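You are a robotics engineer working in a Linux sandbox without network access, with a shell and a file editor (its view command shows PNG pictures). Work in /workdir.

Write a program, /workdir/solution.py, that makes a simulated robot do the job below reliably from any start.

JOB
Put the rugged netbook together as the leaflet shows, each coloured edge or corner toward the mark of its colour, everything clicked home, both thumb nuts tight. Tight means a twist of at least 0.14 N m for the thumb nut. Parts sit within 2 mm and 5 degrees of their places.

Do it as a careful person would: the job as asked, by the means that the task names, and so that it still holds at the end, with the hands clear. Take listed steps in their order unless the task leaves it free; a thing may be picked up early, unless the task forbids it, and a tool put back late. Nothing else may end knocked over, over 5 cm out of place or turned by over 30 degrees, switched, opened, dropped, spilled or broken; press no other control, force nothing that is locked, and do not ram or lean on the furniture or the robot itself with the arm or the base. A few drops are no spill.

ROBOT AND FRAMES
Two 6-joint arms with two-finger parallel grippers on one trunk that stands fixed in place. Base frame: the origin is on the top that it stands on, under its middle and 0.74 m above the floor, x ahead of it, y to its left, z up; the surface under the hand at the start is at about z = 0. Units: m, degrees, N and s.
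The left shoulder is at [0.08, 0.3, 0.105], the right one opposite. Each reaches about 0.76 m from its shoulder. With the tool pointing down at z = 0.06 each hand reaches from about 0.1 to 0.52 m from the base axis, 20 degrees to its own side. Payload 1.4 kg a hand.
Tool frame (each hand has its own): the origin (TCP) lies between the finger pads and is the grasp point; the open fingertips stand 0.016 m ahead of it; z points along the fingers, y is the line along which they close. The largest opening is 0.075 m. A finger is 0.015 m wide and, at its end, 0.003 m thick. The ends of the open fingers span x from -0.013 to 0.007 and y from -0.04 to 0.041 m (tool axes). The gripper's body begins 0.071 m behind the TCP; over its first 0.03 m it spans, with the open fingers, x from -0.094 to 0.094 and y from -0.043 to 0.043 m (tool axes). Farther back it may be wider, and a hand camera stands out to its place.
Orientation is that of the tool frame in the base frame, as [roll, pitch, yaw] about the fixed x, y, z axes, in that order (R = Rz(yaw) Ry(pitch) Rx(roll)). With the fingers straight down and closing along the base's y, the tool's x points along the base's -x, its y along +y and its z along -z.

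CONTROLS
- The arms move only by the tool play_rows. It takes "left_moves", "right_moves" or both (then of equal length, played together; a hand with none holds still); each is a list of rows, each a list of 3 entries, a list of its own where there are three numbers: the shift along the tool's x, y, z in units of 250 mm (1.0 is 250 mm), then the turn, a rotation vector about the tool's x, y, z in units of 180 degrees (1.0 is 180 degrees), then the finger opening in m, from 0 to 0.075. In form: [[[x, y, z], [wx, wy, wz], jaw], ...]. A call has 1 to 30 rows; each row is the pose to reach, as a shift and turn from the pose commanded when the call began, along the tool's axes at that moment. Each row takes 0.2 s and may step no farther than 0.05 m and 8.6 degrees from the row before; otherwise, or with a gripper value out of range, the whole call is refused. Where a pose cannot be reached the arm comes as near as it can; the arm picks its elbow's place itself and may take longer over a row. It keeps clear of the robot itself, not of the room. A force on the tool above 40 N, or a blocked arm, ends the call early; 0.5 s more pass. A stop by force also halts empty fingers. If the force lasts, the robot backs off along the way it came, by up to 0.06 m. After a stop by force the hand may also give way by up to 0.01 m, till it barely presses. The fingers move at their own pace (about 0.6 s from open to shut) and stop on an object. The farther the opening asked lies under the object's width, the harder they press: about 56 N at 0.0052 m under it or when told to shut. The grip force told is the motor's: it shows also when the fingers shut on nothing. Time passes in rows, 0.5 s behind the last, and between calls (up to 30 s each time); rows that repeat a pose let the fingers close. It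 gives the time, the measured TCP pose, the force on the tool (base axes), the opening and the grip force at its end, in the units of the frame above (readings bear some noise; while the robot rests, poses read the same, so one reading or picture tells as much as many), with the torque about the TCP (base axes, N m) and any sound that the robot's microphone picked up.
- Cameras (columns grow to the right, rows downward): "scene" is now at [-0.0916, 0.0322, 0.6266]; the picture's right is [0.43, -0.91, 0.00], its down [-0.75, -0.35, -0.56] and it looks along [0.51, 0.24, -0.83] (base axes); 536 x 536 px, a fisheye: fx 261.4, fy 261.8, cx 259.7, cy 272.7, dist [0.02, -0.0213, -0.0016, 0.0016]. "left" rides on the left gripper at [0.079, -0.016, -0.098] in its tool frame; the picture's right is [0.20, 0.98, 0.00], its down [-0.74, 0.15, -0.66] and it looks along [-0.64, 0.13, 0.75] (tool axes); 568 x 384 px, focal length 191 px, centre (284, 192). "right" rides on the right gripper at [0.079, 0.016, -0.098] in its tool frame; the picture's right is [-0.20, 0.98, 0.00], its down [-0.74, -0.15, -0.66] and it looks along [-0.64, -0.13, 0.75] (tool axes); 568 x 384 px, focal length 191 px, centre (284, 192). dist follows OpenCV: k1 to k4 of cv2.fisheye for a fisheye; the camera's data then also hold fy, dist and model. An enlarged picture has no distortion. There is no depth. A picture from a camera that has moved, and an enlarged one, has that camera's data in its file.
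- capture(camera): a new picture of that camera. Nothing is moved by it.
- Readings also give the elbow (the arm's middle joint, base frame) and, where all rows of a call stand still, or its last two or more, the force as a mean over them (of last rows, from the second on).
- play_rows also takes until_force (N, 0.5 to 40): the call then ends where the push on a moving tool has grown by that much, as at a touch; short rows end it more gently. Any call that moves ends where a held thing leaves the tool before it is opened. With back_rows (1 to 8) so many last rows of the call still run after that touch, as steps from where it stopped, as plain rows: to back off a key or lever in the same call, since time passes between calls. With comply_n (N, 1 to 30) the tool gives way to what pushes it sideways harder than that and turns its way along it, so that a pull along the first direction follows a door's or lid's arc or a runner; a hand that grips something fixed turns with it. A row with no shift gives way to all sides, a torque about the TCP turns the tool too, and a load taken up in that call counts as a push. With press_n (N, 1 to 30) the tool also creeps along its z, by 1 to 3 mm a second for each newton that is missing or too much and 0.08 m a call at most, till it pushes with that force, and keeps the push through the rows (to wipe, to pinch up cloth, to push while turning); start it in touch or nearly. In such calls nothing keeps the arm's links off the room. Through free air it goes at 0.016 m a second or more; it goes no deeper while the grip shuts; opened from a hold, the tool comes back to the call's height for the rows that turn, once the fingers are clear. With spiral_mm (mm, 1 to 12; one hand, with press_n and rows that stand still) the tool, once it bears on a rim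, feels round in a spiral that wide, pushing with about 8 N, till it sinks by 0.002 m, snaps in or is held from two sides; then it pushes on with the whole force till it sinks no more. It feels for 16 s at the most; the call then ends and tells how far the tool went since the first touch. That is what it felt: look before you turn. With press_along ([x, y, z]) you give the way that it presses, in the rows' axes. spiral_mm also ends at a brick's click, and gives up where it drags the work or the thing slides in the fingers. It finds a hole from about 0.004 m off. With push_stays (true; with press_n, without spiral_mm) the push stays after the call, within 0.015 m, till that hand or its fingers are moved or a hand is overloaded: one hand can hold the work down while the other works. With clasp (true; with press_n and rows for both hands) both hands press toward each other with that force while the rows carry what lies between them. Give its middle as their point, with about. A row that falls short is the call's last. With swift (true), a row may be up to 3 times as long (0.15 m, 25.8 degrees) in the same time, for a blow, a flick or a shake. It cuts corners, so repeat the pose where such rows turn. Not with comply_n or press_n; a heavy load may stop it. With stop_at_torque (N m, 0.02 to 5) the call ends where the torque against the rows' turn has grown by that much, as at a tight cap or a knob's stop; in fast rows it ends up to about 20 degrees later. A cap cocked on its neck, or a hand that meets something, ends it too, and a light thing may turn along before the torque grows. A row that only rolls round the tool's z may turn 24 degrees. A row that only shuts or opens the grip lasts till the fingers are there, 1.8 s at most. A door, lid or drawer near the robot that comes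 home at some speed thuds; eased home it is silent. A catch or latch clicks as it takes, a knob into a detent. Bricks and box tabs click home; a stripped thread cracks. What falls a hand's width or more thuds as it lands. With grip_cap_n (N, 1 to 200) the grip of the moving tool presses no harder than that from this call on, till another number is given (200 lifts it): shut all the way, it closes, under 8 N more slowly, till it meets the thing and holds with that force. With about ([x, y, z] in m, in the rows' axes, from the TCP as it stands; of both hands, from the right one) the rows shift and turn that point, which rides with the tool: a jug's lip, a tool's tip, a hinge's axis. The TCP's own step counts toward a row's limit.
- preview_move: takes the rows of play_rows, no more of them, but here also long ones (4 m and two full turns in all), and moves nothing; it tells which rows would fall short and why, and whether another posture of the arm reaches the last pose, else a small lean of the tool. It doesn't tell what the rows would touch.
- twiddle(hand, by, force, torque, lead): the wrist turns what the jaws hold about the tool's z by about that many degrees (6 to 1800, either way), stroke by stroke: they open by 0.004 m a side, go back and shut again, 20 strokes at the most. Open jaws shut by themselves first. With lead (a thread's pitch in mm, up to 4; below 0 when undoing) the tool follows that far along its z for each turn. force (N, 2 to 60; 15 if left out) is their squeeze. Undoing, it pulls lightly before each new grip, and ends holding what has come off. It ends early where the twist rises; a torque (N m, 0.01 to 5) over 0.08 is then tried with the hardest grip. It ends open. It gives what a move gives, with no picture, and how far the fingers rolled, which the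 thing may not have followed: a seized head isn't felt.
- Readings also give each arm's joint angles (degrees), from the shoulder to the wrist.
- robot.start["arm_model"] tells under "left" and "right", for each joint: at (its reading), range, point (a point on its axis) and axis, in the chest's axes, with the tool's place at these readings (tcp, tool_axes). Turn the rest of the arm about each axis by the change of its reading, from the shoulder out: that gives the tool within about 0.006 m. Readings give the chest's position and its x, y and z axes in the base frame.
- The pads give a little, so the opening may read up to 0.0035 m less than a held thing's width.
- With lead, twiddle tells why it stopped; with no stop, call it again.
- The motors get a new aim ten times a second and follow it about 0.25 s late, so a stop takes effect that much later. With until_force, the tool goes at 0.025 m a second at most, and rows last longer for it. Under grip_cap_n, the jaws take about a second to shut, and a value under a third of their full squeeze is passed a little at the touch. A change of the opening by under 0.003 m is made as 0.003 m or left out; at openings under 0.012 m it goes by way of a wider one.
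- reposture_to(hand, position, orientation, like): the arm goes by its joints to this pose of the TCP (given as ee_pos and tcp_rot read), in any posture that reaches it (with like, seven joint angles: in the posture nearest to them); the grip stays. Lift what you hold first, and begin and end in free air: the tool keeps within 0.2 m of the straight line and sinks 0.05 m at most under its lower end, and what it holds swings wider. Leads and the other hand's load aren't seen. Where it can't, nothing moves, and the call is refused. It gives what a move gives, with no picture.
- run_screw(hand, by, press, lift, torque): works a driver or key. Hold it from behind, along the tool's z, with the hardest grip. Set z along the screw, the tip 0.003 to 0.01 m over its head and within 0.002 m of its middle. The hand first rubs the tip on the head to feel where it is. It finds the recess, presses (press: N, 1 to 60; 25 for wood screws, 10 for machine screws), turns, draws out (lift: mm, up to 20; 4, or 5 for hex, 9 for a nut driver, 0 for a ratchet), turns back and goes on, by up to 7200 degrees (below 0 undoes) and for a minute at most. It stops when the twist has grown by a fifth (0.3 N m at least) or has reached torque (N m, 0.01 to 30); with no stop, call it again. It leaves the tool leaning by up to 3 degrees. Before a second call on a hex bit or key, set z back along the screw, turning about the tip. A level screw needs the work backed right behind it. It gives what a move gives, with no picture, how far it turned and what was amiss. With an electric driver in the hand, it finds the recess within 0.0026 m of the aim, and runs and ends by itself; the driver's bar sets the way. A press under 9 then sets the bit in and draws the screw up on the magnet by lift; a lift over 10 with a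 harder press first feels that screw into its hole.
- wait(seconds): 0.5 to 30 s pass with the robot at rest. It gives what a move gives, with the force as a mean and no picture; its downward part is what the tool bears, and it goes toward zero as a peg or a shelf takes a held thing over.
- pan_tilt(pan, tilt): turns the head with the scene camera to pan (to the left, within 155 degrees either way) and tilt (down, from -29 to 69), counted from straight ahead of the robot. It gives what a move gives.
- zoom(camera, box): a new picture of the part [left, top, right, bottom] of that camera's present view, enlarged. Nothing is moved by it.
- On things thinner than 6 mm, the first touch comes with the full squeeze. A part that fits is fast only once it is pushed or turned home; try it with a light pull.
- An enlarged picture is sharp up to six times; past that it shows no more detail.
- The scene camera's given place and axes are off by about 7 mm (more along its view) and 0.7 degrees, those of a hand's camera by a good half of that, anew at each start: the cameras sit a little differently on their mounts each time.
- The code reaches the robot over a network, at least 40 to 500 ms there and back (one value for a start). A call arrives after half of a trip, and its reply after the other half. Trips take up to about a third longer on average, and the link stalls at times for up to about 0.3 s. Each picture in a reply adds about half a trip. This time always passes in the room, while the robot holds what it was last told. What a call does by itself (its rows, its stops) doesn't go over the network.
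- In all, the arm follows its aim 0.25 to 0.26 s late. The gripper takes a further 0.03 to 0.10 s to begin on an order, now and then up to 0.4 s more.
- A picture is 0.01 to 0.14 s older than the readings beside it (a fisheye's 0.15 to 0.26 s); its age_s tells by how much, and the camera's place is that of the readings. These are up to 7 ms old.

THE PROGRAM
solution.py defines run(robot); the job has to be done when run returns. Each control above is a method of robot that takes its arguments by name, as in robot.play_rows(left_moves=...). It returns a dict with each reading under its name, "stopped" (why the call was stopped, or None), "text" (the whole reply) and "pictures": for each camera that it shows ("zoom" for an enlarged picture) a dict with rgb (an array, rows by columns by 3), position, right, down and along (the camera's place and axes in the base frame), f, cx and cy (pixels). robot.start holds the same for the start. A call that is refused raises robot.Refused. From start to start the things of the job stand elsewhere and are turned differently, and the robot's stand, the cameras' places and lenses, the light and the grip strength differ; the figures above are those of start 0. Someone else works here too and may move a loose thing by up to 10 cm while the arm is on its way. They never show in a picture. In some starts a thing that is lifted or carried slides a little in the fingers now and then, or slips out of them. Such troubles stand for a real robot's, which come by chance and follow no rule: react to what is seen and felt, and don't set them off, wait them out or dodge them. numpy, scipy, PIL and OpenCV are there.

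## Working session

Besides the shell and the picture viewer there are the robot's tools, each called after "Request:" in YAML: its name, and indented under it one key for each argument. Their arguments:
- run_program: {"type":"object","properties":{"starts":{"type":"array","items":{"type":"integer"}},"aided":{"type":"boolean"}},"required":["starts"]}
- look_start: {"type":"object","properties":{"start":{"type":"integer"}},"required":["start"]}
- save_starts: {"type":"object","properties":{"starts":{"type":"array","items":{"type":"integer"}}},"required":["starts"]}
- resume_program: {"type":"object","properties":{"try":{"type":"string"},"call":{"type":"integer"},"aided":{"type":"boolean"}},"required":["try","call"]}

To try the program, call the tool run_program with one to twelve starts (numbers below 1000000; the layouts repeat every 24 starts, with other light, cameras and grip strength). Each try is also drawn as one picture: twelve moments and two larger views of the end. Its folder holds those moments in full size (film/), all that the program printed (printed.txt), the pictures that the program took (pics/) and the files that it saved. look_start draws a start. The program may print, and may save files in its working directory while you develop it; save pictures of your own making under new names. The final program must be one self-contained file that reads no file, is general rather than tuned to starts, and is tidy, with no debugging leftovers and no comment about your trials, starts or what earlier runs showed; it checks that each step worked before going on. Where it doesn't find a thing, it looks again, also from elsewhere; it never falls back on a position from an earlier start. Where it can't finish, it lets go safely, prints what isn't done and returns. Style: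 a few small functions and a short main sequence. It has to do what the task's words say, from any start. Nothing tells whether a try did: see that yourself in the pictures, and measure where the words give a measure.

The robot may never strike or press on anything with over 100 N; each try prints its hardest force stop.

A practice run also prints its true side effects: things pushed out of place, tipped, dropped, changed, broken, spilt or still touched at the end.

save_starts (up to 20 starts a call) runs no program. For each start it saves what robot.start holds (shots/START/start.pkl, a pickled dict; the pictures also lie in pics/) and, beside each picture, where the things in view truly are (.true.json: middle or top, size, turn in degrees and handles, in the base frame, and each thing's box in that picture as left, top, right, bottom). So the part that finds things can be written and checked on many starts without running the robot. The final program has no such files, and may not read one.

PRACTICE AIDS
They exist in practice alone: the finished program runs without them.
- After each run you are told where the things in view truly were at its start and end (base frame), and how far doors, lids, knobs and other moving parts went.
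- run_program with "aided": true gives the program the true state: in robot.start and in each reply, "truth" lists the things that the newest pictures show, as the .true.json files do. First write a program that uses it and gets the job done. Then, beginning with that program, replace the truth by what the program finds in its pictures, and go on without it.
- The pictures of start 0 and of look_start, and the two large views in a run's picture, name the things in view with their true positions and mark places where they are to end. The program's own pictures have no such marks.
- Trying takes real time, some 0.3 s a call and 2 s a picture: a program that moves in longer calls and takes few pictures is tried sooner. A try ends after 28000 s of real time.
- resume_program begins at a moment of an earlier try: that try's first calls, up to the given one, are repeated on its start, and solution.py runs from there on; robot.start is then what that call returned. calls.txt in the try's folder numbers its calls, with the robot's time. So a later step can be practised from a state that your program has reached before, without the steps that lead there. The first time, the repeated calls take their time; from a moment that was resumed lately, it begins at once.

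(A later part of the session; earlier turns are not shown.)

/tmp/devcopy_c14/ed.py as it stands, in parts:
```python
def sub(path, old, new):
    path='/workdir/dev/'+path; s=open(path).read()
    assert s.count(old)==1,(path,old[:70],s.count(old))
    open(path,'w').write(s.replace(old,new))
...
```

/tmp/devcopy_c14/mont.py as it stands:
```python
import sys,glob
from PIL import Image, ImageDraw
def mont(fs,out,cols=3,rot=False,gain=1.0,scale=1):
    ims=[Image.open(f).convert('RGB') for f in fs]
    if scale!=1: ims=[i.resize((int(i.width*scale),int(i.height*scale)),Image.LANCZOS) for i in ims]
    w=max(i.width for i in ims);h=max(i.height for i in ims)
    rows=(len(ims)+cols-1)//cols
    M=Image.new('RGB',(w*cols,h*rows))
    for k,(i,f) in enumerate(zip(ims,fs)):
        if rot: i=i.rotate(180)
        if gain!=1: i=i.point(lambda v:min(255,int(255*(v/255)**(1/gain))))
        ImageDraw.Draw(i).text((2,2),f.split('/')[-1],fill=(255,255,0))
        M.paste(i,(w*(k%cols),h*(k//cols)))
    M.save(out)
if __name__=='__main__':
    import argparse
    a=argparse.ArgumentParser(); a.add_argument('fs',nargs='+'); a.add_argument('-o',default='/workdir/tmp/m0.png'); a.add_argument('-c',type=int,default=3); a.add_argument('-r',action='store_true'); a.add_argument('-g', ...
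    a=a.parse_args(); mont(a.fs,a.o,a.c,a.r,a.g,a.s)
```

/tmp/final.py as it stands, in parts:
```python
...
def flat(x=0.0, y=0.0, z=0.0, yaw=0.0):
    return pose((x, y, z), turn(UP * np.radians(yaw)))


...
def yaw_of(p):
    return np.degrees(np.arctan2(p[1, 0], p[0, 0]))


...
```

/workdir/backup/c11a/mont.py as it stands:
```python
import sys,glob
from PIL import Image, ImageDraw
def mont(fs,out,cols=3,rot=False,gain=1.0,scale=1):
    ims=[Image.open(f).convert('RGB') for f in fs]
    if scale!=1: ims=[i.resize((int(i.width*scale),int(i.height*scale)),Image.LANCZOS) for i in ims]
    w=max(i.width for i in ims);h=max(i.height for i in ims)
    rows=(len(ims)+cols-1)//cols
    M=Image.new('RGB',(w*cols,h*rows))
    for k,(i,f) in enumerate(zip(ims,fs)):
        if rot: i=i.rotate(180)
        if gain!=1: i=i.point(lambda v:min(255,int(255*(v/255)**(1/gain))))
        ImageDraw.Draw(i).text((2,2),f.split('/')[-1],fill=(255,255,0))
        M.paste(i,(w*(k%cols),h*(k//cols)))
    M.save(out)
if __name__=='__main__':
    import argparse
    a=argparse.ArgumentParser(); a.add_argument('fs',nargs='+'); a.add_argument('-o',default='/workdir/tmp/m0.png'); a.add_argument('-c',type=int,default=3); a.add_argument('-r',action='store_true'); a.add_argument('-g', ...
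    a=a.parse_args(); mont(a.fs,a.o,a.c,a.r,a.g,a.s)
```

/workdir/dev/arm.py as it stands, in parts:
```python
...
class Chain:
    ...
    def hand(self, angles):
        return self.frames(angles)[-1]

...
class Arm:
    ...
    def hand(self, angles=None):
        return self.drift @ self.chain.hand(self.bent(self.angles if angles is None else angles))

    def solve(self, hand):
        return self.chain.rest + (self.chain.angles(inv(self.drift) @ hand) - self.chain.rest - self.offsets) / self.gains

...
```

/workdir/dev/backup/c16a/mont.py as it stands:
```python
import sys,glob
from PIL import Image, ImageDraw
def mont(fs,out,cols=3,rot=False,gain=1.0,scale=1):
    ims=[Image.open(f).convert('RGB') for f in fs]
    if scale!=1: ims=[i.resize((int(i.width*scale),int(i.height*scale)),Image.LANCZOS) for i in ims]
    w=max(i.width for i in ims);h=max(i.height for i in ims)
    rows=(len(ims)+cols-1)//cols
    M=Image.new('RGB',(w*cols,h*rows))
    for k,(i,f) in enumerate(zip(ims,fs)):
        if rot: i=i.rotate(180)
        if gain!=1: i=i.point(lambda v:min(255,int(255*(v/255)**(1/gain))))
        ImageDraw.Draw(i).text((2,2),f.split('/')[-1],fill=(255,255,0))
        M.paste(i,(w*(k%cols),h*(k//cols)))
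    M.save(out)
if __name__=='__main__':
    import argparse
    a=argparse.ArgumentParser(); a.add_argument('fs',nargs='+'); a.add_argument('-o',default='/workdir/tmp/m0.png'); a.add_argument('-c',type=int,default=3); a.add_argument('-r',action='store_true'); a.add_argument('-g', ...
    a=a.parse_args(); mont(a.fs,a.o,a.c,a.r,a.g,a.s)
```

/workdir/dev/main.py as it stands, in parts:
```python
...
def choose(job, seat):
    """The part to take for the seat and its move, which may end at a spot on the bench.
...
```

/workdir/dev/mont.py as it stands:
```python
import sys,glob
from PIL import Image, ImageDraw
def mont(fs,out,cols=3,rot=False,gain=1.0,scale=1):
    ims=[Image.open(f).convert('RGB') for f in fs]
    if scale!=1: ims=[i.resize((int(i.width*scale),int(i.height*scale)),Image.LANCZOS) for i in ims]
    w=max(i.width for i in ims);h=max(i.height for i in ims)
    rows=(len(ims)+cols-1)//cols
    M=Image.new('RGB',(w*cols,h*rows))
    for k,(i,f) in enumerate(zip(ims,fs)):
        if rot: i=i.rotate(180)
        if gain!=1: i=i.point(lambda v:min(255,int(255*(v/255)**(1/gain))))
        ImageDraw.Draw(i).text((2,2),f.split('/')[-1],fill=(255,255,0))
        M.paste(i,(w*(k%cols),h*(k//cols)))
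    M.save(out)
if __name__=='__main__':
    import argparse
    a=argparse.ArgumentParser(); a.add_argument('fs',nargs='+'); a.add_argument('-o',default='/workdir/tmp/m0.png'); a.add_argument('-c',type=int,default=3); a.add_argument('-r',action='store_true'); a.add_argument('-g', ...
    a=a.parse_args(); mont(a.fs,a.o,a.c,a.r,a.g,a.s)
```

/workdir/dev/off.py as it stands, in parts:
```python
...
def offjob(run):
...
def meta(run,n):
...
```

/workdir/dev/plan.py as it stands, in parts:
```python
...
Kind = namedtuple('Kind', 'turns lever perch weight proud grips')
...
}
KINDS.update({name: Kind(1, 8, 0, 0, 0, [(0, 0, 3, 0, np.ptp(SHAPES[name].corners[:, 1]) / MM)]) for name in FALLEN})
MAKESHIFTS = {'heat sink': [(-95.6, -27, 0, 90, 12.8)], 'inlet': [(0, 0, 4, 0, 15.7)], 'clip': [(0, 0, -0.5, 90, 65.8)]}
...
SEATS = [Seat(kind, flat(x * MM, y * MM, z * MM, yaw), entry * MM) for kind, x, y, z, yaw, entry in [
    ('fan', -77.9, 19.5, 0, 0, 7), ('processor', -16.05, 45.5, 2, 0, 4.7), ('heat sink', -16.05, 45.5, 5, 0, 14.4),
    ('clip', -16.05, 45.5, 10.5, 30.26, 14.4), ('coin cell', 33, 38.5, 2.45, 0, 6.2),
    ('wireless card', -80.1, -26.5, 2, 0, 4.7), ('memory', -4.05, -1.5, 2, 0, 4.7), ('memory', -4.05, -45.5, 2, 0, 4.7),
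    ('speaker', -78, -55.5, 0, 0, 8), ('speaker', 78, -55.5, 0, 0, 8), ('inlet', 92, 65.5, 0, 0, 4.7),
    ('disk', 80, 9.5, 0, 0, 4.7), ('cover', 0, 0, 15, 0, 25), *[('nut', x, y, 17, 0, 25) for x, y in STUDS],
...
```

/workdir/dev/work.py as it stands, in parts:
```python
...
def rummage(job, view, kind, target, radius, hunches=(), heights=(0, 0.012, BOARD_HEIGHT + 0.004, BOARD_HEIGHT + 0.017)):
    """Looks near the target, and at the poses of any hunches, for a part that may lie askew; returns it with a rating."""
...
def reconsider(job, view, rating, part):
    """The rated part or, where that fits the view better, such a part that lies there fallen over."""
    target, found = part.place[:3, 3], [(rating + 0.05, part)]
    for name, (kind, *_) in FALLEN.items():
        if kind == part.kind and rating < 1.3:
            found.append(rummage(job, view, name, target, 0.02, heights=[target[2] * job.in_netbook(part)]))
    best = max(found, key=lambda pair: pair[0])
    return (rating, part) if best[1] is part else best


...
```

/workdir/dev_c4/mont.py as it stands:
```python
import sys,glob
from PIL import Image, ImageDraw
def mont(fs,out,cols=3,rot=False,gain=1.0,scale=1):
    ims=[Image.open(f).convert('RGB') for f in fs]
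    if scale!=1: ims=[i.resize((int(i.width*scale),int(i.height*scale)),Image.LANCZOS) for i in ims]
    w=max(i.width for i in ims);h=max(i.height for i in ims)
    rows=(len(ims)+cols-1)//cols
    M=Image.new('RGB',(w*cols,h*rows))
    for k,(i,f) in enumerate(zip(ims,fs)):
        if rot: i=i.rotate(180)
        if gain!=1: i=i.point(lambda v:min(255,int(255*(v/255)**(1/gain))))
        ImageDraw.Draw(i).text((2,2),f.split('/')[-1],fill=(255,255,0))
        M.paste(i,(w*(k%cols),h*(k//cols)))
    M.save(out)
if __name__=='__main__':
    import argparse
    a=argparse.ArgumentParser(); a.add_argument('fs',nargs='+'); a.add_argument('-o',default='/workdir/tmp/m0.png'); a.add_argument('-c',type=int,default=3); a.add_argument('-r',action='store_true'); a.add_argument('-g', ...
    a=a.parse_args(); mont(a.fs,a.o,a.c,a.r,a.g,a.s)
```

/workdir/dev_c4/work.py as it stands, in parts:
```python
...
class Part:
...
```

```bash
cd /workdir/runs; for s in 24 1 2; do echo == $s; grep -a -v " move \| cand \| found \| align \| sight \| route \| pic \|TRUTH\| register\| misfit\| regauge\| trim" 037_start$s/log.txt | sed -n '/PREPARED/,$p' | cut -c1-170 | head -70; done
```

```text
== 24
132/292 PREPARED [('foot', 1)]
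132/293 direct foot 0 40 None
132/316 preview left [  31.69    8.18  126.49 -100.84  -15.45   22.73] left hand would fall short: row 26, 27 (row 26: the arm would meet the robot's body; short by 0.005
132/317 preview left [  31.69    8.18  126.49 -100.84  -15.45   22.73] left hand would fall short: row 26, 27 (row 26: the arm would meet the robot's body; short by 0.005
132/318 preview left [ 33.    13.95 124.34 -99.3  -16.55  20.29] every row is in reach
132/318 direct foot 4 40 19.17
132/325 preview left [ 33.    13.95 124.34 -99.3  -16.55  20.29] every row is in reach
132/326 preview left [   3.44  -14.82  120.22 -103.51   -0.32   39.98] every row is in reach
132/327 preview left [  8.32  -6.24 115.98 -99.63  -6.03  34.68] every row is in reach
132/328 preview left [   3.44  -14.82  120.22 -103.51   -0.32   39.98] every row is in reach
132/328 ===== foot left 18.00 strain 10.02 9.15 lean 40.00
193/359 search foot 0.03 0.96
193/359 locate foot 0.95 [ 1.38 -0.47  1.68 -0.19 -0.03  0.  ] [159.91 289.04   1.68]
193 TRUE foot [159. 291.   7.] 154.0 tilt 0 [0.0, 0.013] mine [159.9 289.    1.7]
209/383 gripped [-2.81  3.27 -1.06  0.28 -0.96  0.19] 14.00 18.00 56.10
226 TRUE foot [219. 286.  65.] 5.0 tilt 1 [0.058, 0.072] mine [222.  282.9  56.3]
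231 TRUE foot [223. 284.  57.] 5.0 tilt 2 [0.05, 0.064] mine [224.9 279.   48. ]
235 TRUE foot [226. 284.  58.] 5.0 tilt 3 [0.051, 0.065] mine [227.4 279.5  48.7]
251/467 touch 0.30 depth 3.10
251 TRUE foot [222. 287.  48.] 5.0 tilt 4 [0.041, 0.055] mine [224.2 283.4  40. ]
251/468 SEATED 0 0.32 1.24 3.10
253/473 pressed 10.00 [-0.67, 3.94, 12.43] False [223.24 287.75  46.83]
255/476 pressed 15.00 [0.87, 4.07, 18.49] False [223.   287.11  44.71]
259/484 push left 1.72 66.49 30.00
269/499 inspect foot 1.00 [-0.8  -0.69 -0.09 -0.22  0.23  0.  ]
269 TRUE foot [222. 287.  46.] 5.0 tilt 0 [0.039, 0.052] mine [224.6 282.8  38.7]
269/499 CHECK foot 1.06 0.41 0.32 True
277/510 pressed 10.00 [-0.91, 1.51, 10.71] False [224.93 282.11  53.55]
278.6 REPLY {'heard': 'snap'}
279/512 pressed 15.00 [-0.94, 1.82, 13.88] True [224.51 281.59  52.13]
280/515 PUSHED 2.35 [ 1.    0.17  1.74 -0.61  0.63 -0.13] True
283/520 DONE foot 0
283/520 RESULT True
== 1
130/288 PREPARED [('cover', 1)]
130/297 TIP relay
180/343 search inlet 0.03 0.94
180/344 askew 0.80 0.93 [-0.46 -0.41  0.92 -1.86  0.55 -1.76]
180/344 locate inlet 0.80 [-1.78  0.17 -0.2   0.04  0.01 -1.19] [407.8  135.96  -0.2 ]
180 TRUE inlet [415. 134.   6.] 32.0 tilt 0 [0.0, 0.012] mine [407.8 136.   -0.2]
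183/349 askew 0.77 0.99 [ 0.39 -0.68  0.99 -2.13 -1.09 -0.69]
183/349 locate inlet 0.99 [ 0.39 -0.68  0.99 -2.13 -1.09 -0.69] [408.5  135.6    0.79]
183 TRUE inlet [415. 134.   6.] 32.0 tilt 0 [0.0, 0.012] mine [408.5 135.6   0.8]
192/360 gripped [ 0.28  1.47  1.4   2.08 -0.07  0.22] 15.10 15.70 51.80
217/402 laid [-1.31 -0.96 -0.29  0.6   0.36  0.23]
250/442 search inlet 0.03 0.95
250/442 locate inlet 0.93 [-2.35  1.46  1.57 -0.13  0.06  1.03] [132.76   3.02   2.94]
250 TRUE inlet [142.   0.   6.] -46.0 tilt 0 [0.0, 0.012] mine [132.8   3.    2.9]
259/449 gripped [ 1.55 -1.14  0.32 -0.16 -0.2  -0.57] 15.10 15.70 51.80
287/491 laid [ 1.7   0.8  -1.48  0.85 -0.73 -0.56]
291/496 TIPPED inlet
304/528 askew 0.67 0.75 [-2.76 -0.71  2.77  0.85 12.73  4.19]
304/529 rummage inlet 0.55 0.67 [157.23   0.08  -0.32] -45.57 [-0.07  0.09  0.99]
304/534 askew 0.63 0.72 [-2.52 -0.7   1.99  0.5   9.93  4.57]
304/534 rummage inlet 0.50 0.63 [148.67   0.2    8.35] -46.96 [-0.  0.  1.]
304/540 askew 0.65 0.70 [ 2.67 -0.29  3.2   1.81 -5.17 -3.41]
304/540 rummage inlet 0.54 0.65 [144.53   1.91  26.58] -45.16 [ 0.02 -0.04  1.  ]
304/545 askew 0.63 0.67 [-1.81 -2.67  3.26 -7.08 -1.49  1.21]
304/545 rummage inlet 0.49 0.63 [138.34  -1.54  41.12] -45.62 [-0.02 -0.01  1.  ]
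304/545 RUMMAGED afar inlet 0.88 [157.23   0.08  -0.32] -45.57
348/609 askew 0.55 0.56 [-1.25  3.66 -0.12 10.44  1.67  1.82]
348/610 rummage inlet 0.55 0.55 [152.15  -4.85   0.55] -45.85 [0.02 0.02 1.  ]
348/617 askew 0.64 0.63 [1.32 3.55 1.96 1.92 1.03 2.02]
348/617 rummage inlet 0.53 0.64 [167.81   6.16  13.57] -45.98 [-0.02 -0.03  1.  ]
348/623 askew 0.56 0.56 [2.32 3.86 2.23 6.04 0.08 1.33]
348/623 rummage inlet 0.47 0.56 [184.66  19.92  28.7 ] -47.02 [-0.06 -0.08  1.  ]
348/627 askew 0.50 0.50 [ 4.07 -2.19 -1.5  21.24  1.38 -5.67]
348/627 rummage inlet 0.44 0.50 [191.77  25.5   35.05] -46.30 [-0.11 -0.07  0.99]
348/629 rummage fallen inlet (0, 1) 0.84 0.97 [153.97  -4.49  -0.06] -45.20 [0.   0.02 1.  ]
348/631 rummage fallen inlet (90, 1) 0.85 0.98 [153.25  -5.19  -1.44] -44.77 [0.09 0.1  0.99]
348/633 rummage fallen inlet (180, 1) 0.86 0.92 [154.32  -3.98   0.3 ] 134.00 [0.02 0.01 1.  ]
348/636 rummage fallen inlet (270, 1) 0.84 0.94 [153.31  -5.05  -1.35] 134.41 [0.09 0.1  0.99]
348/643 askew 0.61 0.67 [ -0.75  -4.41   0.04 -10.41  -0.87   1.05]
348/643 rummage fallen inlet (0, 2) 0.84 0.61 [151.98  -4.94   0.28] 133.78 [0.02 0.02 1.  ]
348/643 RUMMAGED inlet 1.35 [153.25  -5.19  -1.44] -44.77 [0.09 0.1  0.99]
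348 TRUE inlet [160.  -5.   7.] 134.0 tilt 90 [0.0, 0.014] mine [153.3  -5.2  -1.4]
348/647 direct inlet 29 16 None
348/683 preview right [  80.47   26.21   85.61 -101.9     0.09   55.57] right hand would fall short: row 17, 18, 19, 20, 21, 22, 23, 24, 25, 26, 27, 28, 29, 30 (row 17: t
348/684 preview left [ -70.21   11.58  103.79 -128.98   -4.42   24.87] every row is in reach
348/685 preview left [ -71.34    7.58  108.74 -134.53   -2.1    26.08] every row is in reach
348/687 preview right [  78.44   23.62   88.24 -104.62    4.     57.51] right hand would fall short: row 17, 18, 19, 20, 21, 22, 23, 24, 25, 26, 27, 28, 29, 30 (row 17: t
348/687 ===== inlet left 13.65 strain 1.86 2.58 lean 5.00
390/697 search fallen inlet (90, 1) 0.03 0.64
390/699 askew 0.44 0.50 [-0.63  1.72  2.59  8.5  -4.47 11.43]
390/699 locate fallen inlet (90, 1) 0.44 [ 2.3  -0.32 -0.77 -0.04 -0.07 -9.41] [154.6   -7.11  -2.14]
396/706 search fallen inlet (90, 1) 0.12 0.88
396/707 askew 0.72 0.84 [ 0.42 -1.78  2.59 -5.29  4.39  5.16]
396/707 locate fallen inlet (90, 1) 0.72 [  1.72  -1.43   1.    -0.13  -0.11 173.95] [153.56  -7.3   -0.24]
396/711 direct inlet 30 16 9.23
396/711 ===== inlet right 13.65 strain 4.51 4.72 lean 40.00
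422/736 search fallen inlet (90, 1) 0.03 0.81
422/737 askew 0.79 0.82 [ 0.25 -2.03  0.42  3.68 -0.38 -2.08]
422/737 locate fallen inlet (90, 1) 0.79 [ 5.78 -1.28 -0.96  0.19 -0.3   6.12] [150.81  -2.12  -1.5 ]
426/742 askew 0.65 0.85 [-0.26  1.65 -1.72 -6.25  0.31  0.57]
426/742 locate fallen inlet (90, 1) 0.85 [-0.26  1.65 -1.72 -6.25  0.31  0.57] [149.69  -3.64  -2.98]
442/761 gripped [-0.78 -0.31  3.62  4.82  0.72  1.3 ] 15.10 13.65 51.70
471/816 laid [ 0.17  0.95 -0.72  0.42 -0.13 -0.48]
487/851 rummage inlet 0.88 0.97 [160.37  -3.85   1.5 ] -43.55 [-0.03  0.    1.  ]
487/851 rummage inlet 0.85 0.97 [155.98  -3.75  11.91] -43.54 [-0.04  0.01  1.  ]
487/851 rummage inlet 0.84 0.88 [149.43  -4.17  25.96] -44.63 [-0.01  0.06  1.  ]
487/851 rummage inlet 0.85 0.87 [144.09  -4.45  37.5 ] -45.51 [0.02 0.1  1.  ]
487/851 RUMMAGED afar inlet 1.36 [160.37  -3.85   1.5 ] -43.55
507/883 rummage inlet 0.95 0.92 [160.83  -6.71  -0.72] -43.29 [ 0.01 -0.03  1.  ]
507/884 rummage inlet 0.95 1.00 [161.2   -7.67   0.33] -44.24 [-0.04  0.02  1.  ]
== 2
142/269 PREPARED []
189/316 search speaker 0.03 0.95
189/316 locate speaker 0.97 [-2.61  3.91  0.42  0.64  0.    0.67] [355.81 -35.87   0.42]
189 TRUE speaker [363. -38.   6.] 63.0 tilt 0 [0.0, 0.012] mine [355.8 -35.9   0.4]
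204/334 gripped [ 0.36  0.73  0.44  0.49 -0.13  0.16] 55.10 56.00 56.20
234/394 laid [-0.15  0.41 -1.56  0.38 -0.46 -0.25]
238/399 TIPPED speaker
250/432 rummage speaker 0.94 0.99 [498.14 -75.72   0.35] 17.32 [0.   0.02 1.  ]
250/432 rummage speaker 0.94 0.98 [488.72 -74.9   10.33] 16.82 [0.02 0.04 1.  ]
250/432 rummage speaker 0.94 0.98 [475.87 -73.82  23.88] 16.21 [0.04 0.06 1.  ]
250/432 rummage speaker 0.93 0.97 [464.21 -72.85  36.14] 15.66 [0.05 0.08 1.  ]
250/432 RUMMAGED afar speaker 1.43 [498.14 -75.72   0.35] 17.32
270/465 rummage speaker 0.95 0.99 [504.01 -70.69  -4.  ] 16.92 [-0.02  0.    1.  ]
270/475 askew 0.67 0.68 [ -4.72  -4.36   4.04 -10.36   3.39   2.17]
270/475 rummage speaker 0.94 0.67 [489.57 -84.23   7.96] 19.97 [0.02 0.08 1.  ]
270/485 askew 0.33 0.57 [  0.94   0.57  -1.89 -14.35   8.1    6.58]
270/485 rummage speaker 0.92 0.57 [ 470.57 -103.98   25.61] 23.54 [0.04 0.28 0.96]
270/495 askew 0.19 0.26 [  2.39   6.56   4.98  -9.63  10.46 -17.57]
270/495 rummage speaker 0.48 0.19 [ 466.01 -101.55   41.96] 28.32 [ 0.03 -0.01  1.  ]
270/496 rummage speaker 0.95 0.99 [504.45 -70.3   -4.37] 16.82 [-0.02  0.    1.  ]
270/496 RUMMAGED speaker 1.45 [504.01 -70.69  -4.  ] 16.92 [-0.02  0.    1.  ]
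270 TRUE speaker [502. -77.   6.] 17.0 tilt 0 [0.0, 0.012] mine [504.  -70.7  -4. ]
270/496 direct speaker 46 6 15.50
270/525 preview left [ -50.11   -7.57  127.57 -100.36   15.81  -38.53] every row is in reach
270/527 preview left [ -6.46  16.17 110.01 -90.79  -3.4    4.26] every row is in reach
270/528 preview left [ -50.11   -7.57  127.57 -100.36   15.81  -38.53] every row is in reach
270/529 preview left [ -6.46  16.17 110.01 -90.79  -3.4    4.26] every row is in reach
270/530 ===== speaker left 15.80 strain 8.47 7.03 lean 25.00
328/561 search speaker 0.03 0.85
328/561 locate speaker 0.91 [ 7.62  9.03  9.91  0.26 -0.22  0.8 ] [499.19 -81.5    5.88]
328 TRUE speaker [502. -77.   6.] 17.0 tilt 0 [0.0, 0.012] mine [499.2 -81.5   5.9]
331/564 locate speaker 0.93 [ 1.73  1.23  0.69  0.01 -0.15 -0.06] [497.91 -83.19   6.57]
331 TRUE speaker [502. -77.   6.] 17.0 tilt 0 [0.0, 0.012] mine [497.9 -83.2   6.6]
345/580 gripped [ 0.41 -1.89  0.08  0.25  0.95  0.46] 15.10 15.80 56.00
358 TRUE speaker [182. 278.  58.] 90.0 tilt 0 [0.052, 0.064] mine [179.5 276.7  52.1]
366 TRUE speaker [187. 272.  46.] 90.0 tilt 6 [0.037, 0.055] mine [184.6 269.4  39.6]
381/653 touch 4.47 depth 8.00
383/658 sunk 4.27
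385/663 pressed 6.00 [-0.18, 1.72, 7.02] False [179.64 279.22  32.12]
386/666 eased 4.35
386 TRUE speaker [183. 278.  34.] 90.0 tilt 2 [0.027, 0.041] mine [179.9 277.1  27.4]
386/668 SEATED 0 0.48 4.34 8.00
386/668 allowance [ 0.41 -1.86] [[-0.15  2.19]]
389 TRUE speaker [183. 278.  48.] 90.0 tilt 2 [0.041, 0.055] mine [179.8 277.   41.5]
394 TRUE speaker [187. 270.  47.] 90.0 tilt 6 [0.038, 0.055] mine [184.8 268.1  40. ]
408/713 touch 7.52 depth 8.00
412/719 wiggled 7.68 [ 0.05  0.29  0.22 -0.16  0.32 -0.78]
416/725 wiggled 7.78 [-0.26  0.44  0.16 -0.31  0.32 -0.69]
417/728 pressed 6.00 [-0.45, 2.64, 6.17] False [180.04 279.29  35.58]
418/730 eased 8.06
418 TRUE speaker [183. 278.  37.] 89.0 tilt 4 [0.029, 0.045] mine [180.1 277.1  30.8]
418/732 SEATED 1 0.67 8.14 8.00
418/732 allowance [ 0.31 -1.83] [[-0.62  3.98]]
421 TRUE speaker [183. 278.  48.] 89.0 tilt 4 [0.04, 0.056] mine [180.2 276.8  41.3]
426 TRUE speaker [186. 269.  46.] 90.0 tilt 6 [0.038, 0.055] mine [184.1 267.4  39.5]
439/775 touch 7.87 depth 8.00
443/785 wiggled 7.99 [-0.42  0.27 -0.1  -0.1   0.1   0.  ]
447/792 wiggled 8.10 [-0.06 -0.16  0.24 -0.25  0.21 -0.26]
449/795 pressed 6.00 [-0.66, 3.76, 7.71] False [178.9  278.12  35.96]
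450/797 eased 8.49
450 TRUE speaker [182. 277.  38.] 90.0 tilt 4 [0.03, 0.046] mine [179.2 276.1  31.3]
450/799 SEATED 2 0.95 8.55 8.00
450/799 allowance [ 0.57 -1.98] [[-1.28  2.44]]
453 TRUE speaker [182. 277.  48.] 90.0 tilt 4 [0.04, 0.056] mine [179.4 275.7  41.4]
458 TRUE speaker [187. 269.  46.] 90.0 tilt 6 [0.038, 0.055] mine [184.2 267.3  39.9]
473/843 touch 7.70 depth 8.00
477/851 wiggled 8.16 [-0.27  0.05  0.37 -0.26  0.31 -0.6 ]
480/859 wiggled 8.39 [-0.68 -0.07  0.41 -0.35  0.51 -0.6 ]
482/863 pressed 6.00 [-1.33, 2.91, 7.3] False [179.57 279.28  35.94]
483/865 eased 8.67
```

```bash
cd /workdir/dev; cat > e16c.py <<'EOF'
from ed import *
sub('plan.py',"KINDS.update({name: Kind(1, 8, 0, 0, 0, [(0, 0, 3, 0, np.ptp(SHAPES[name].corners[:, 1]) / MM)]) for name in FALLEN})",
 "KINDS.update({name: Kind(1, 8, 0, 0, 0, [(0, 0, 3, 0, 56 if kind == 'speaker' else 15.7)]) for name, (kind, *_) in FALLEN.items()})")
sub('work.py',"[(rating + 0.05, part)]","[(max(rating + 0.05, 1.18), part)]")
EOF
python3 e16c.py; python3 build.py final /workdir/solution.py
cat > t_fall.py <<'EOF'
from off import *
job,V=offjob('025_start2'); job.loose=[]
for kind,place,seat in (('fallen speaker (90, 1)',flat(.395,-.044,0,89),SEATS[8]),):
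    part=Part(kind,place); job.loose=[part]; t=time.time(); p,m=choose(job,seat)
    print(kind,m.strain,m.start.arm.side,np.degrees(m.start.arm.solve(m.start.hand)).round(),np.degrees(m.start.arm.solve(m.end.hand)).round(),(m.end.hand@inv(m.end.grasp))[:3,2:].T,time.time()-t,flush=True)
EOF
cat > t_fall2.py <<'EOF'
from off import *
job,V=offjob('025_start2'); job.loose=[]
v,m=meta('037_start2',[int(os.path.basename(f)[:3]) for f in sorted(glob.glob('/workdir/runs/037_start2/ov/*afar*'))][0]); v.blind=[]
r,p=rummage(job,v,'speaker',np.array([.39,-.044,0]),.03,heights=[0]); print(p.kind,r,p.place[:3,3]); r,p=reconsider(job,v,r,p); print(p.kind,r,p.place[:3,3],yaw_of(p.place))
EOF
(timeout 25 python3 t_fall2.py > /tmp/f1.txt 2>&1 &); timeout 25 python3 t_fall.py; sleep 4; cat /tmp/f1.txt; cd ../runs; for d in 035_start* 031_start* 030_start*; do echo $d $(stat -c %y $d/solution.py | cut -c12-19) $(stat -c %y $(ls -t $d/pics/*.png | head -1) | cut -c12-19) $(tail -1 $d/calls.txt); done; nproc; uptime
```

```text
1954 lines; longest 133
fallen speaker (90, 1) 11.17631628769301 right [ 42.  43.  55. -98.   0.  47.] [  20.   22.   90. -111.    0.  -65.] [[ 0.    0.    1.  ]
 [ 0.36 -0.15  0.  ]] 7.642477750778198
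035_start24 03:40:19 00:00:00 1329 3172.8 s play_rows
035_start27 03:40:19 00:00:00 1433 3292.0 s play_rows
035_start33 03:40:18 00:00:00 1365 3065.3 s play_rows
035_start38 03:40:19 00:00:00 1474 5188.8 s play_rows
031_start25 01:19:33 00:00:00 1328 3267.9 s play_rows
031_start30 01:19:33 00:00:00 1229 2776.8 s play_rows
031_start42 01:19:33 00:00:00 1244 2817.1 s play_rows
031_start43 01:19:33 00:00:00 1296 3352.5 s play_rows
030_start11 23:16:56 00:00:00 1166 2454.4 s play_rows
030_start19 23:16:57 00:00:00 2176 4884.4 s play_rows
030_start32 23:16:56 00:00:00 1289 2940.2 s play_rows
030_start46 23:16:57 00:00:00 1310 3103.7 s play_rows
2
 06:32:25 up 22:17,  0 users,  load average: 0.66, 0.25, 0.39
```

```bash
cd /workdir/runs; cat /tmp/f1.txt; for d in 035_start* 031_start* 030_start*; do echo $d $(stat -c %y $d/printed.txt $d/calls.txt $d/film.png $d/log.txt 2>/dev/null| cut -c12-19); done; for f in */log.txt; do n=$(ls -d ${f%%_*}_* | wc -l); l=$(grep -a -o "^[0-9]*/[0-9]*" $f | tail -1); echo -n "${f%%/*}($n):$l  "; done | tr ' ' '\n' | grep "^0[23]" | tail -42 | tr '\n' ' '
```

```text
speaker 1.0953281818774707 [ 0.39 -0.04 -0.  ]
fallen speaker (90, 1) 1.3857318678598725 [ 0.39 -0.04  0.  ] 89.32925193481107
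035_start24 05:11:33 00:00:00 00:00:00
035_start27 05:14:50 00:00:00 00:00:00
035_start33 04:59:18 00:00:00 00:00:00
035_start38 05:53:02 00:00:00 00:00:00
031_start25 01:29:38 00:00:00 00:00:00 02:39:38
031_start30 02:23:25 00:00:00 00:00:00 02:32:37
031_start42 02:18:13 00:00:00 00:00:00 02:27:25
031_start43 02:25:32 00:00:00 00:00:00 02:34:28
030_start11 00:11:14 00:00:00 00:00:00 00:17:06
030_start19 00:49:16 00:00:00 00:00:00 00:59:00
030_start32 23:47:25 00:00:00 00:00:00 00:27:04
030_start46 00:21:01 00:00:00 00:00:00 00:30:40
021_start8(4):518/740 022_start0(4):1021/1258 022_start1(4):1099/1396 022_start18(4):1306/1652 022_start8(4):1670/2052 023_start1(4):700/885 023_start18(4):528/641 023_start6(4):560/727 023_start8(4):935/1325 024_start13(4):1591/2158 024_start3(4):1003/1658 024_start4(4):182/547 024_start8(4):3278/4662 025_start14(4):532/697 025_start16(4):570/724 025_start2(4):652/830 025_start9(4):1329/1792 026_start14(4):2972/4443 026_start4(4):3821/5876 026_start5(4):1408/1873 026_start7(4):1364/2357 028_start10(4):3386/5725 028_start12(4):3396/5608 028_start15(4):3160/4890 028_start17(4):3286/5141 029_start20(4):3635/6921 029_start21(4):3527/6728 029_start22(4):3789/6622 029_start23(4):2761/5493 030_start11(4):2454/3608 030_start19(4):4884/6122 030_start32(4):2940/4206 030_start46(4):3104/4422 031_start25(4):3268/4803 031_start30(4):2777/4383 031_start42(4):2817/4070 031_start43(4):3352/4493 033_start19(2):204/291 033_start43(2):199/283 037_start1(3):626/1072 037_start2(3):725/1341 037_start24(3):292/533 
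```

```bash
cd /workdir; diff dev/backup/c16a/solution_035.py solution.py | grep '^>' | cut -c1-150; python3 -c "
import solution as s; print(len(s.SHAPES), list(s.FALLEN)[:2])"; grep -n "log(\|show(\|devlog\|open(" solution.py; mkdir -p dev/backup/c16b; cp dev/*.py solution.py dev/backup/c16b/; rm -rf __pycache__
```

```text
>     'inlet': Shape([box(0, 0, 13.6, 15.75, 0, 12, CREAM), slab(2.65, 6.75, -7.2, 7.2, 12, 12.1, RED),
>                     slab(6.8, 6.85, -2.9, 2.9, 4, 9.8, DARK, False)], 0.7 * MM),
> 
> def toppled(shape, yaw, quarters):
>     """The shape, with its blocks made boxes, after a turn by yaw and a fall by so many quarter turns backward about y."""
>     fall = pose(rotation=turn([0, -quarters * np.pi / 2, 0])) @ flat(yaw=yaw)
>     corners, blocks = apply(fall, shape.corners), []
>     foot = np.r_[(corners.min(0) + corners.max(0))[:2] / 2, corners[:, 2].min()]
>     for lower, upper, colour, traced in shape.blocks:
>         points = (apply(fall, np.r_[lower, upper]) - foot) / MM
>         blocks.append(slab(*np.c_[points.min(0), points.max(0)].ravel(), colour, traced and len(lower) == 4))
>     return Shape(blocks, MM)
> 
> 
> # The chunky parts may fall over when they slip. Each way of lying is a kind of its own: (upright kind, yaw, quarters).
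> FALLEN = {f'fallen {kind} ({yaw}, {quarters})': (kind, yaw, quarters) for kind, yaw, quarters in [
>     *product(['inlet'], (0, 90, 180, 270), [1]), ('inlet', 0, 2), ('speaker', 90, 1), ('speaker', 90, 2)]}
> SHAPES.update({name: toppled(SHAPES[kind], *fall) for name, (kind, *fall) in FALLEN.items()})
> 
>     def room(self, hand, leeway=0.0):
>                                   (np.linalg.norm(camera, axis=-1) - 0.1 + leeway) / (2 * MM)])
> KINDS.update({name: Kind(1, 8, 0, 0, 0, [(0, 0, 3, 0, 56 if kind == 'speaker' else 15.7)]) for name, (kind, *_) in FALLEN.items()})
>         room = np.minimum(arm.room(hands, leeway), arm.room(flat(z=0.02) @ hands, leeway) + 2)
>         self.place, self.seated, self.sort = place, False, FALLEN.get(kind, [kind])[0]
>         return sum(seat.kind == kind for seat in self.todo) - sum(part.sort == kind for part in self.loose)
> def rummage(job, view, kind, target, radius, hunches=(), heights=(0, 0.012, BOARD_HEIGHT + 0.004, BOARD_HEIGHT + 0.017)):
>     guesses = [search(view, shape, inv(view.place) @ flat(*target[:2], z), radius, yaws, others, True)[1] for z in heights]
> def reconsider(job, view, rating, part):
>     """The rated part or, where that fits the view better, such a part that lies there fallen over."""
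>     target, found = part.place[:3, 3], [(max(rating + 0.05, 1.18), part)]
>     for name, (kind, *_) in FALLEN.items():
>         if kind == part.kind and rating < 1.3:
>             found.append(rummage(job, view, name, target, 0.02, heights=[target[2] * job.in_netbook(part)]))
>     best = max(found, key=lambda pair: pair[0])
>     return (rating, part) if best[1] is part else best
> 
> 
> def goals_for(job, seat, part):
>     """Where the part is to go: into the seat or, if it has fallen over, onto an edge from which it tips toward its base."""
>     if part.kind not in FALLEN:
>         return [job.netbook @ seat.place]
>     roll = pose(rotation=turn([0, np.radians(65), 0]))
>     return [spot @ flat(z=-apply(roll, part.shape.corners)[:, 2].min()) @ roll for spot in free_spots(job, part)[:40]]
> 
> 
>     proud = (KINDS[part.kind].proud + 2.3) * MM
>     starts = by_key(rated(job, holds(job.arms, part.kind, part.place, things, spare / 2 if leeway else spare, lift, leeway)))
>     ends = (hold for goal in goals_for(job, seat, part) for hold in holds(job.arms, part.kind, goal, things, 3 * MM, proud))
>     ends = by_key(sorted(rated(job, ends), key=lambda end: -end.strain))
>     parts, options = [part for part in job.loose if part.sort == seat.kind], []
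>     off = np.linalg.norm(between(job.netbook @ seat.place, part.place)[:2])
>     part.seated = off < 4 * MM and part.kind not in FALLEN  # unless it can be taken
>         if part.kind in FALLEN:  # how it lies now has to be seen
>             job.lose(part)
>             rating, part = reconsider(job, view, *rummage(job, view, kind, target, radius, hunches))
>     if not any(part.sort == kind for part in job.loose):
21 ['fallen inlet (0, 1)', 'fallen inlet (90, 1)']
288:    red, green, blue = np.moveaxis(np.log((np.asarray(rgb, np.float32) + 8) / (np.array(BLUE, np.float32) + 8)), -1, 0)
```

View /workdir/runs/035_start27/film.png

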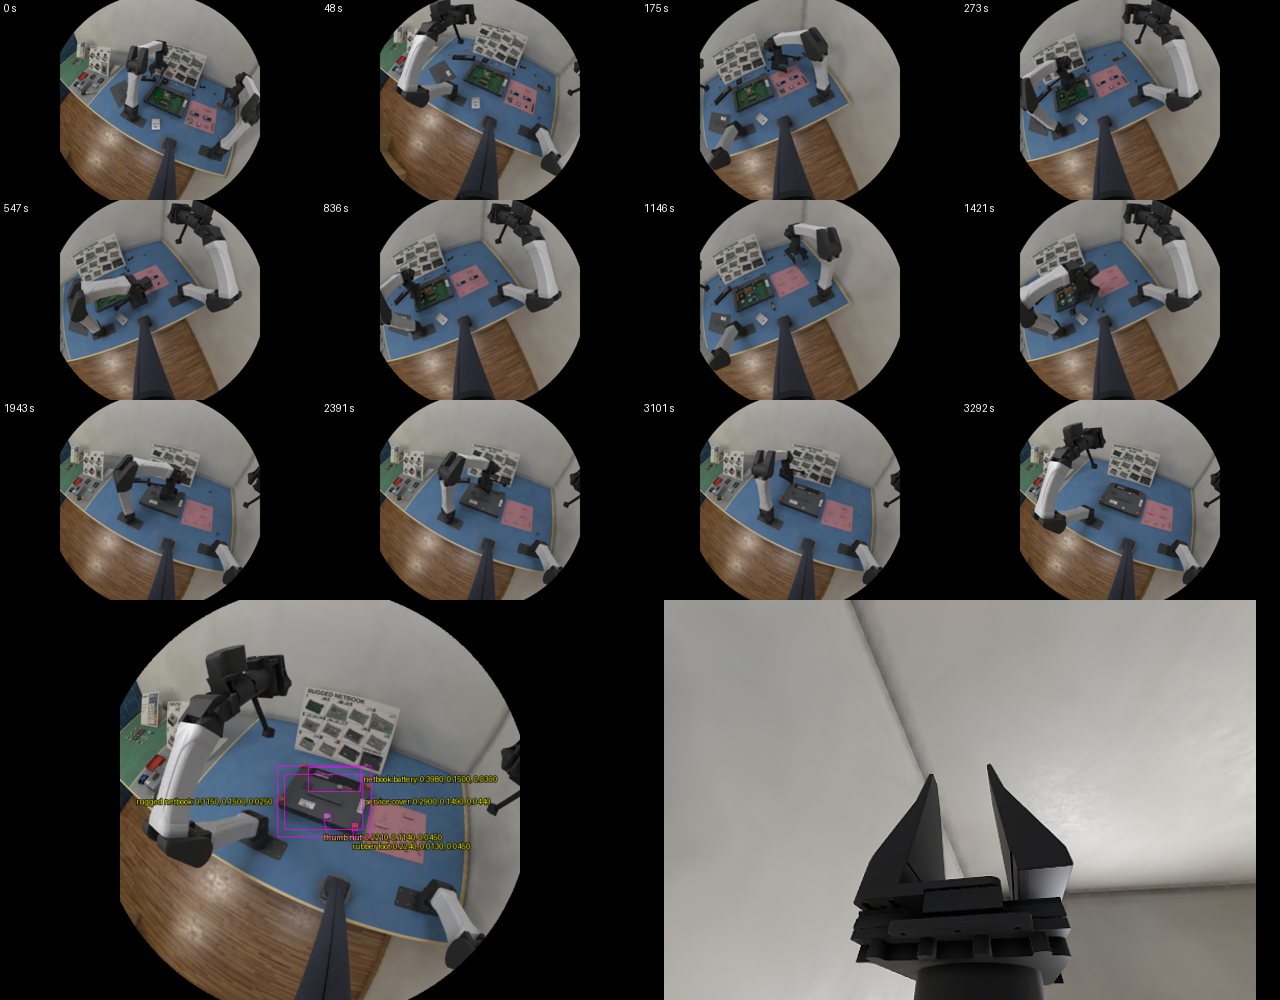

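Request:
run_program:
  starts: [48,62]

```text
start 48: the program ran to its end; ended at 3083 s after 1300 calls; force stops 0; side effects: none; picture: runs/038_start48/film.png
truly, at the start (base frame, m): processor middle [0.176, -0.091, 0.014], turned 7.0 degrees; blower fan middle [0.487, 0.285, 0.006], turned 106.0 degrees; copper heat sink middle [0.374, -0.286, 0.009], turned 82.0 degrees; slim disk middle [0.499, 0.421, 0.005], turned 0.0 degrees; charging inlet middle [0.479, -0.025, 0.006], turned -136.0 degrees; speaker middle [0.139, 0.057, 0.006], turned -3.0 degrees; speaker middle [0.468, 0.171, 0.006], turned 124.0 degrees; service cover middle [0.15, 0.533, 0.006], turned -101.0 degrees; spring clip middle [0.215, -0.272, 0.014], turned -23.0 degrees; blue memory board middle [0.245, -0.102, 0.014], turned -83.0 degrees; blue memory board middle [0.258, -0.206, 0.014], turned -83.0 degrees; wireless card middle [0.185, -0.16, 0.014], turned -83.0 degrees; coin cell middle [0.193, -0.22, 0.014], turned -83.0 degrees; netbook battery middle [0.416, 0.479, 0.01], turned -90.0 degrees; rubber foot middle [0.32, 0.336, 0.007], turned -8.0 degrees; rubber foot middle [0.159, 0.291, 0.007], turned 154.0 degrees
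truly, at the end (base frame, m): service cover middle [0.287, 0.149, 0.044], turned -90.0 degrees; thumb nut middle [0.356, 0.113, 0.045], turned -79.0 degrees; thumb nut middle [0.219, 0.114, 0.045], turned -41.0 degrees; netbook battery middle [0.397, 0.149, 0.03], turned -90.0 degrees; rubber foot middle [0.222, 0.287, 0.045], turned 35.0 degrees; rubber foot middle [0.221, 0.013, 0.045], turned 139.0 degrees; rubber foot middle [0.405, 0.012, 0.045], turned 137.0 degrees
the clip doesn't lie in its seat
the left arm was stopped: stopped in row 13 (left hand): the held thing left the tool; the commanded pose is now the measured one
The netbook is put together.

start 62: the program ran to its end; ended at 2519 s after 883 calls; force stops 0; side effects: none; picture: runs/038_start62/film.png
truly, at the start (base frame, m): processor middle [0.213, -0.083, 0.014], turned 0.0 degrees; blower fan middle [0.491, 0.292, 0.006], turned -18.0 degrees; copper heat sink middle [0.653, -0.133, 0.003], turned 4.0 degrees; slim disk middle [0.469, 0.199, 0.005], turned 4.0 degrees; charging inlet middle [0.093, 0.079, 0.006], turned -78.0 degrees; speaker middle [0.392, -0.339, 0.006], turned -52.0 degrees; speaker middle [0.457, -0.09, 0.006], turned -107.0 degrees; service cover middle [0.188, 0.513, 0.006], turned 65.0 degrees; spring clip middle [0.229, -0.268, 0.014], turned -30.0 degrees; blue memory board middle [0.28, -0.103, 0.014], turned -90.0 degrees; blue memory board middle [0.281, -0.208, 0.014], turned -90.0 degrees; wireless card middle [0.213, -0.153, 0.014], turned -90.0 degrees; thumb nut middle [0.474, -0.216, 0.005], turned -72.0 degrees; thumb nut middle [0.308, -0.355, 0.005], turned 146.0 degrees; netbook battery middle [0.47, 0.596, 0.01],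 turned 16.0 degrees; rubber foot middle [0.481, 0.37, 0.007], turned -72.0 degrees
truly, at the end (base frame, m): blower fan middle [0.308, 0.228, 0.029], turned -90.0 degrees; copper heat sink middle [0.318, 0.203, 0.029], turned -89.0 degrees; slim disk middle [0.469, 0.199, 0.005], turned 4.0 degrees; charging inlet middle [0.093, 0.079, 0.006], turned -78.0 degrees; speaker middle [0.389, -0.369, 0.006], turned -1.0 degrees; speaker middle [0.457, -0.09, 0.006], turned -107.0 degrees; service cover middle [0.188, 0.513, 0.006], turned 65.0 degrees; spring clip middle [0.334, 0.166, 0.035], turned -91.0 degrees; blue memory board middle [0.288, -0.101, 0.009], turned -102.0 degrees; blue memory board middle [0.281, -0.215, 0.014], turned -100.0 degrees; wireless card middle [0.209, -0.149, 0.011], turned -83.0 degrees; coin cell middle [0.327, 0.117, 0.027], turned 170.0 degrees; thumb nut middle [0.474, -0.216, 0.005], turned -72.0 degrees; thumb nut middle [0.308, -0.355, 0.005], turned 146.0 degrees; netbook battery middle [0.47, 0.596, 0.01], turned 16.0 degrees; rubber foot middle [0.481, 0.37, 0.007], turned -72.0 degrees
the fingers didn't close on the coin cell as they should
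no way is found to bring the coin cell to its seat
the fingers didn't close on the coin cell as they should
the fingers didn't close on the coin cell as they should
no way is found to bring the coin cell to its seat
the coin cell doesn't lie in its seat
the coin cell doesn't lie in its seat
the coin cell doesn't lie in its seat
the fingers didn't close on the coin cell as they should
the coin cell doesn't lie in its seat
Not fitted: coin cell, wireless card, memory, memory, speaker, speaker, inlet, disk, cover, nut, nut, battery, foot, foot, foot, foot
```

```bash
cd /workdir; cmp solution.py runs/038_start48/solution.py && echo same; cd dev; python3 mont.py $(ls /workdir/runs/038_start62/pics/*_zoom.png | sed 's#.*/##' | sort -n | tail -n 60 | awk 'NR%7==0 {print "/workdir/runs/038_start62/pics/"$1}') -c 3 -s 0.7
```

```text
same
```

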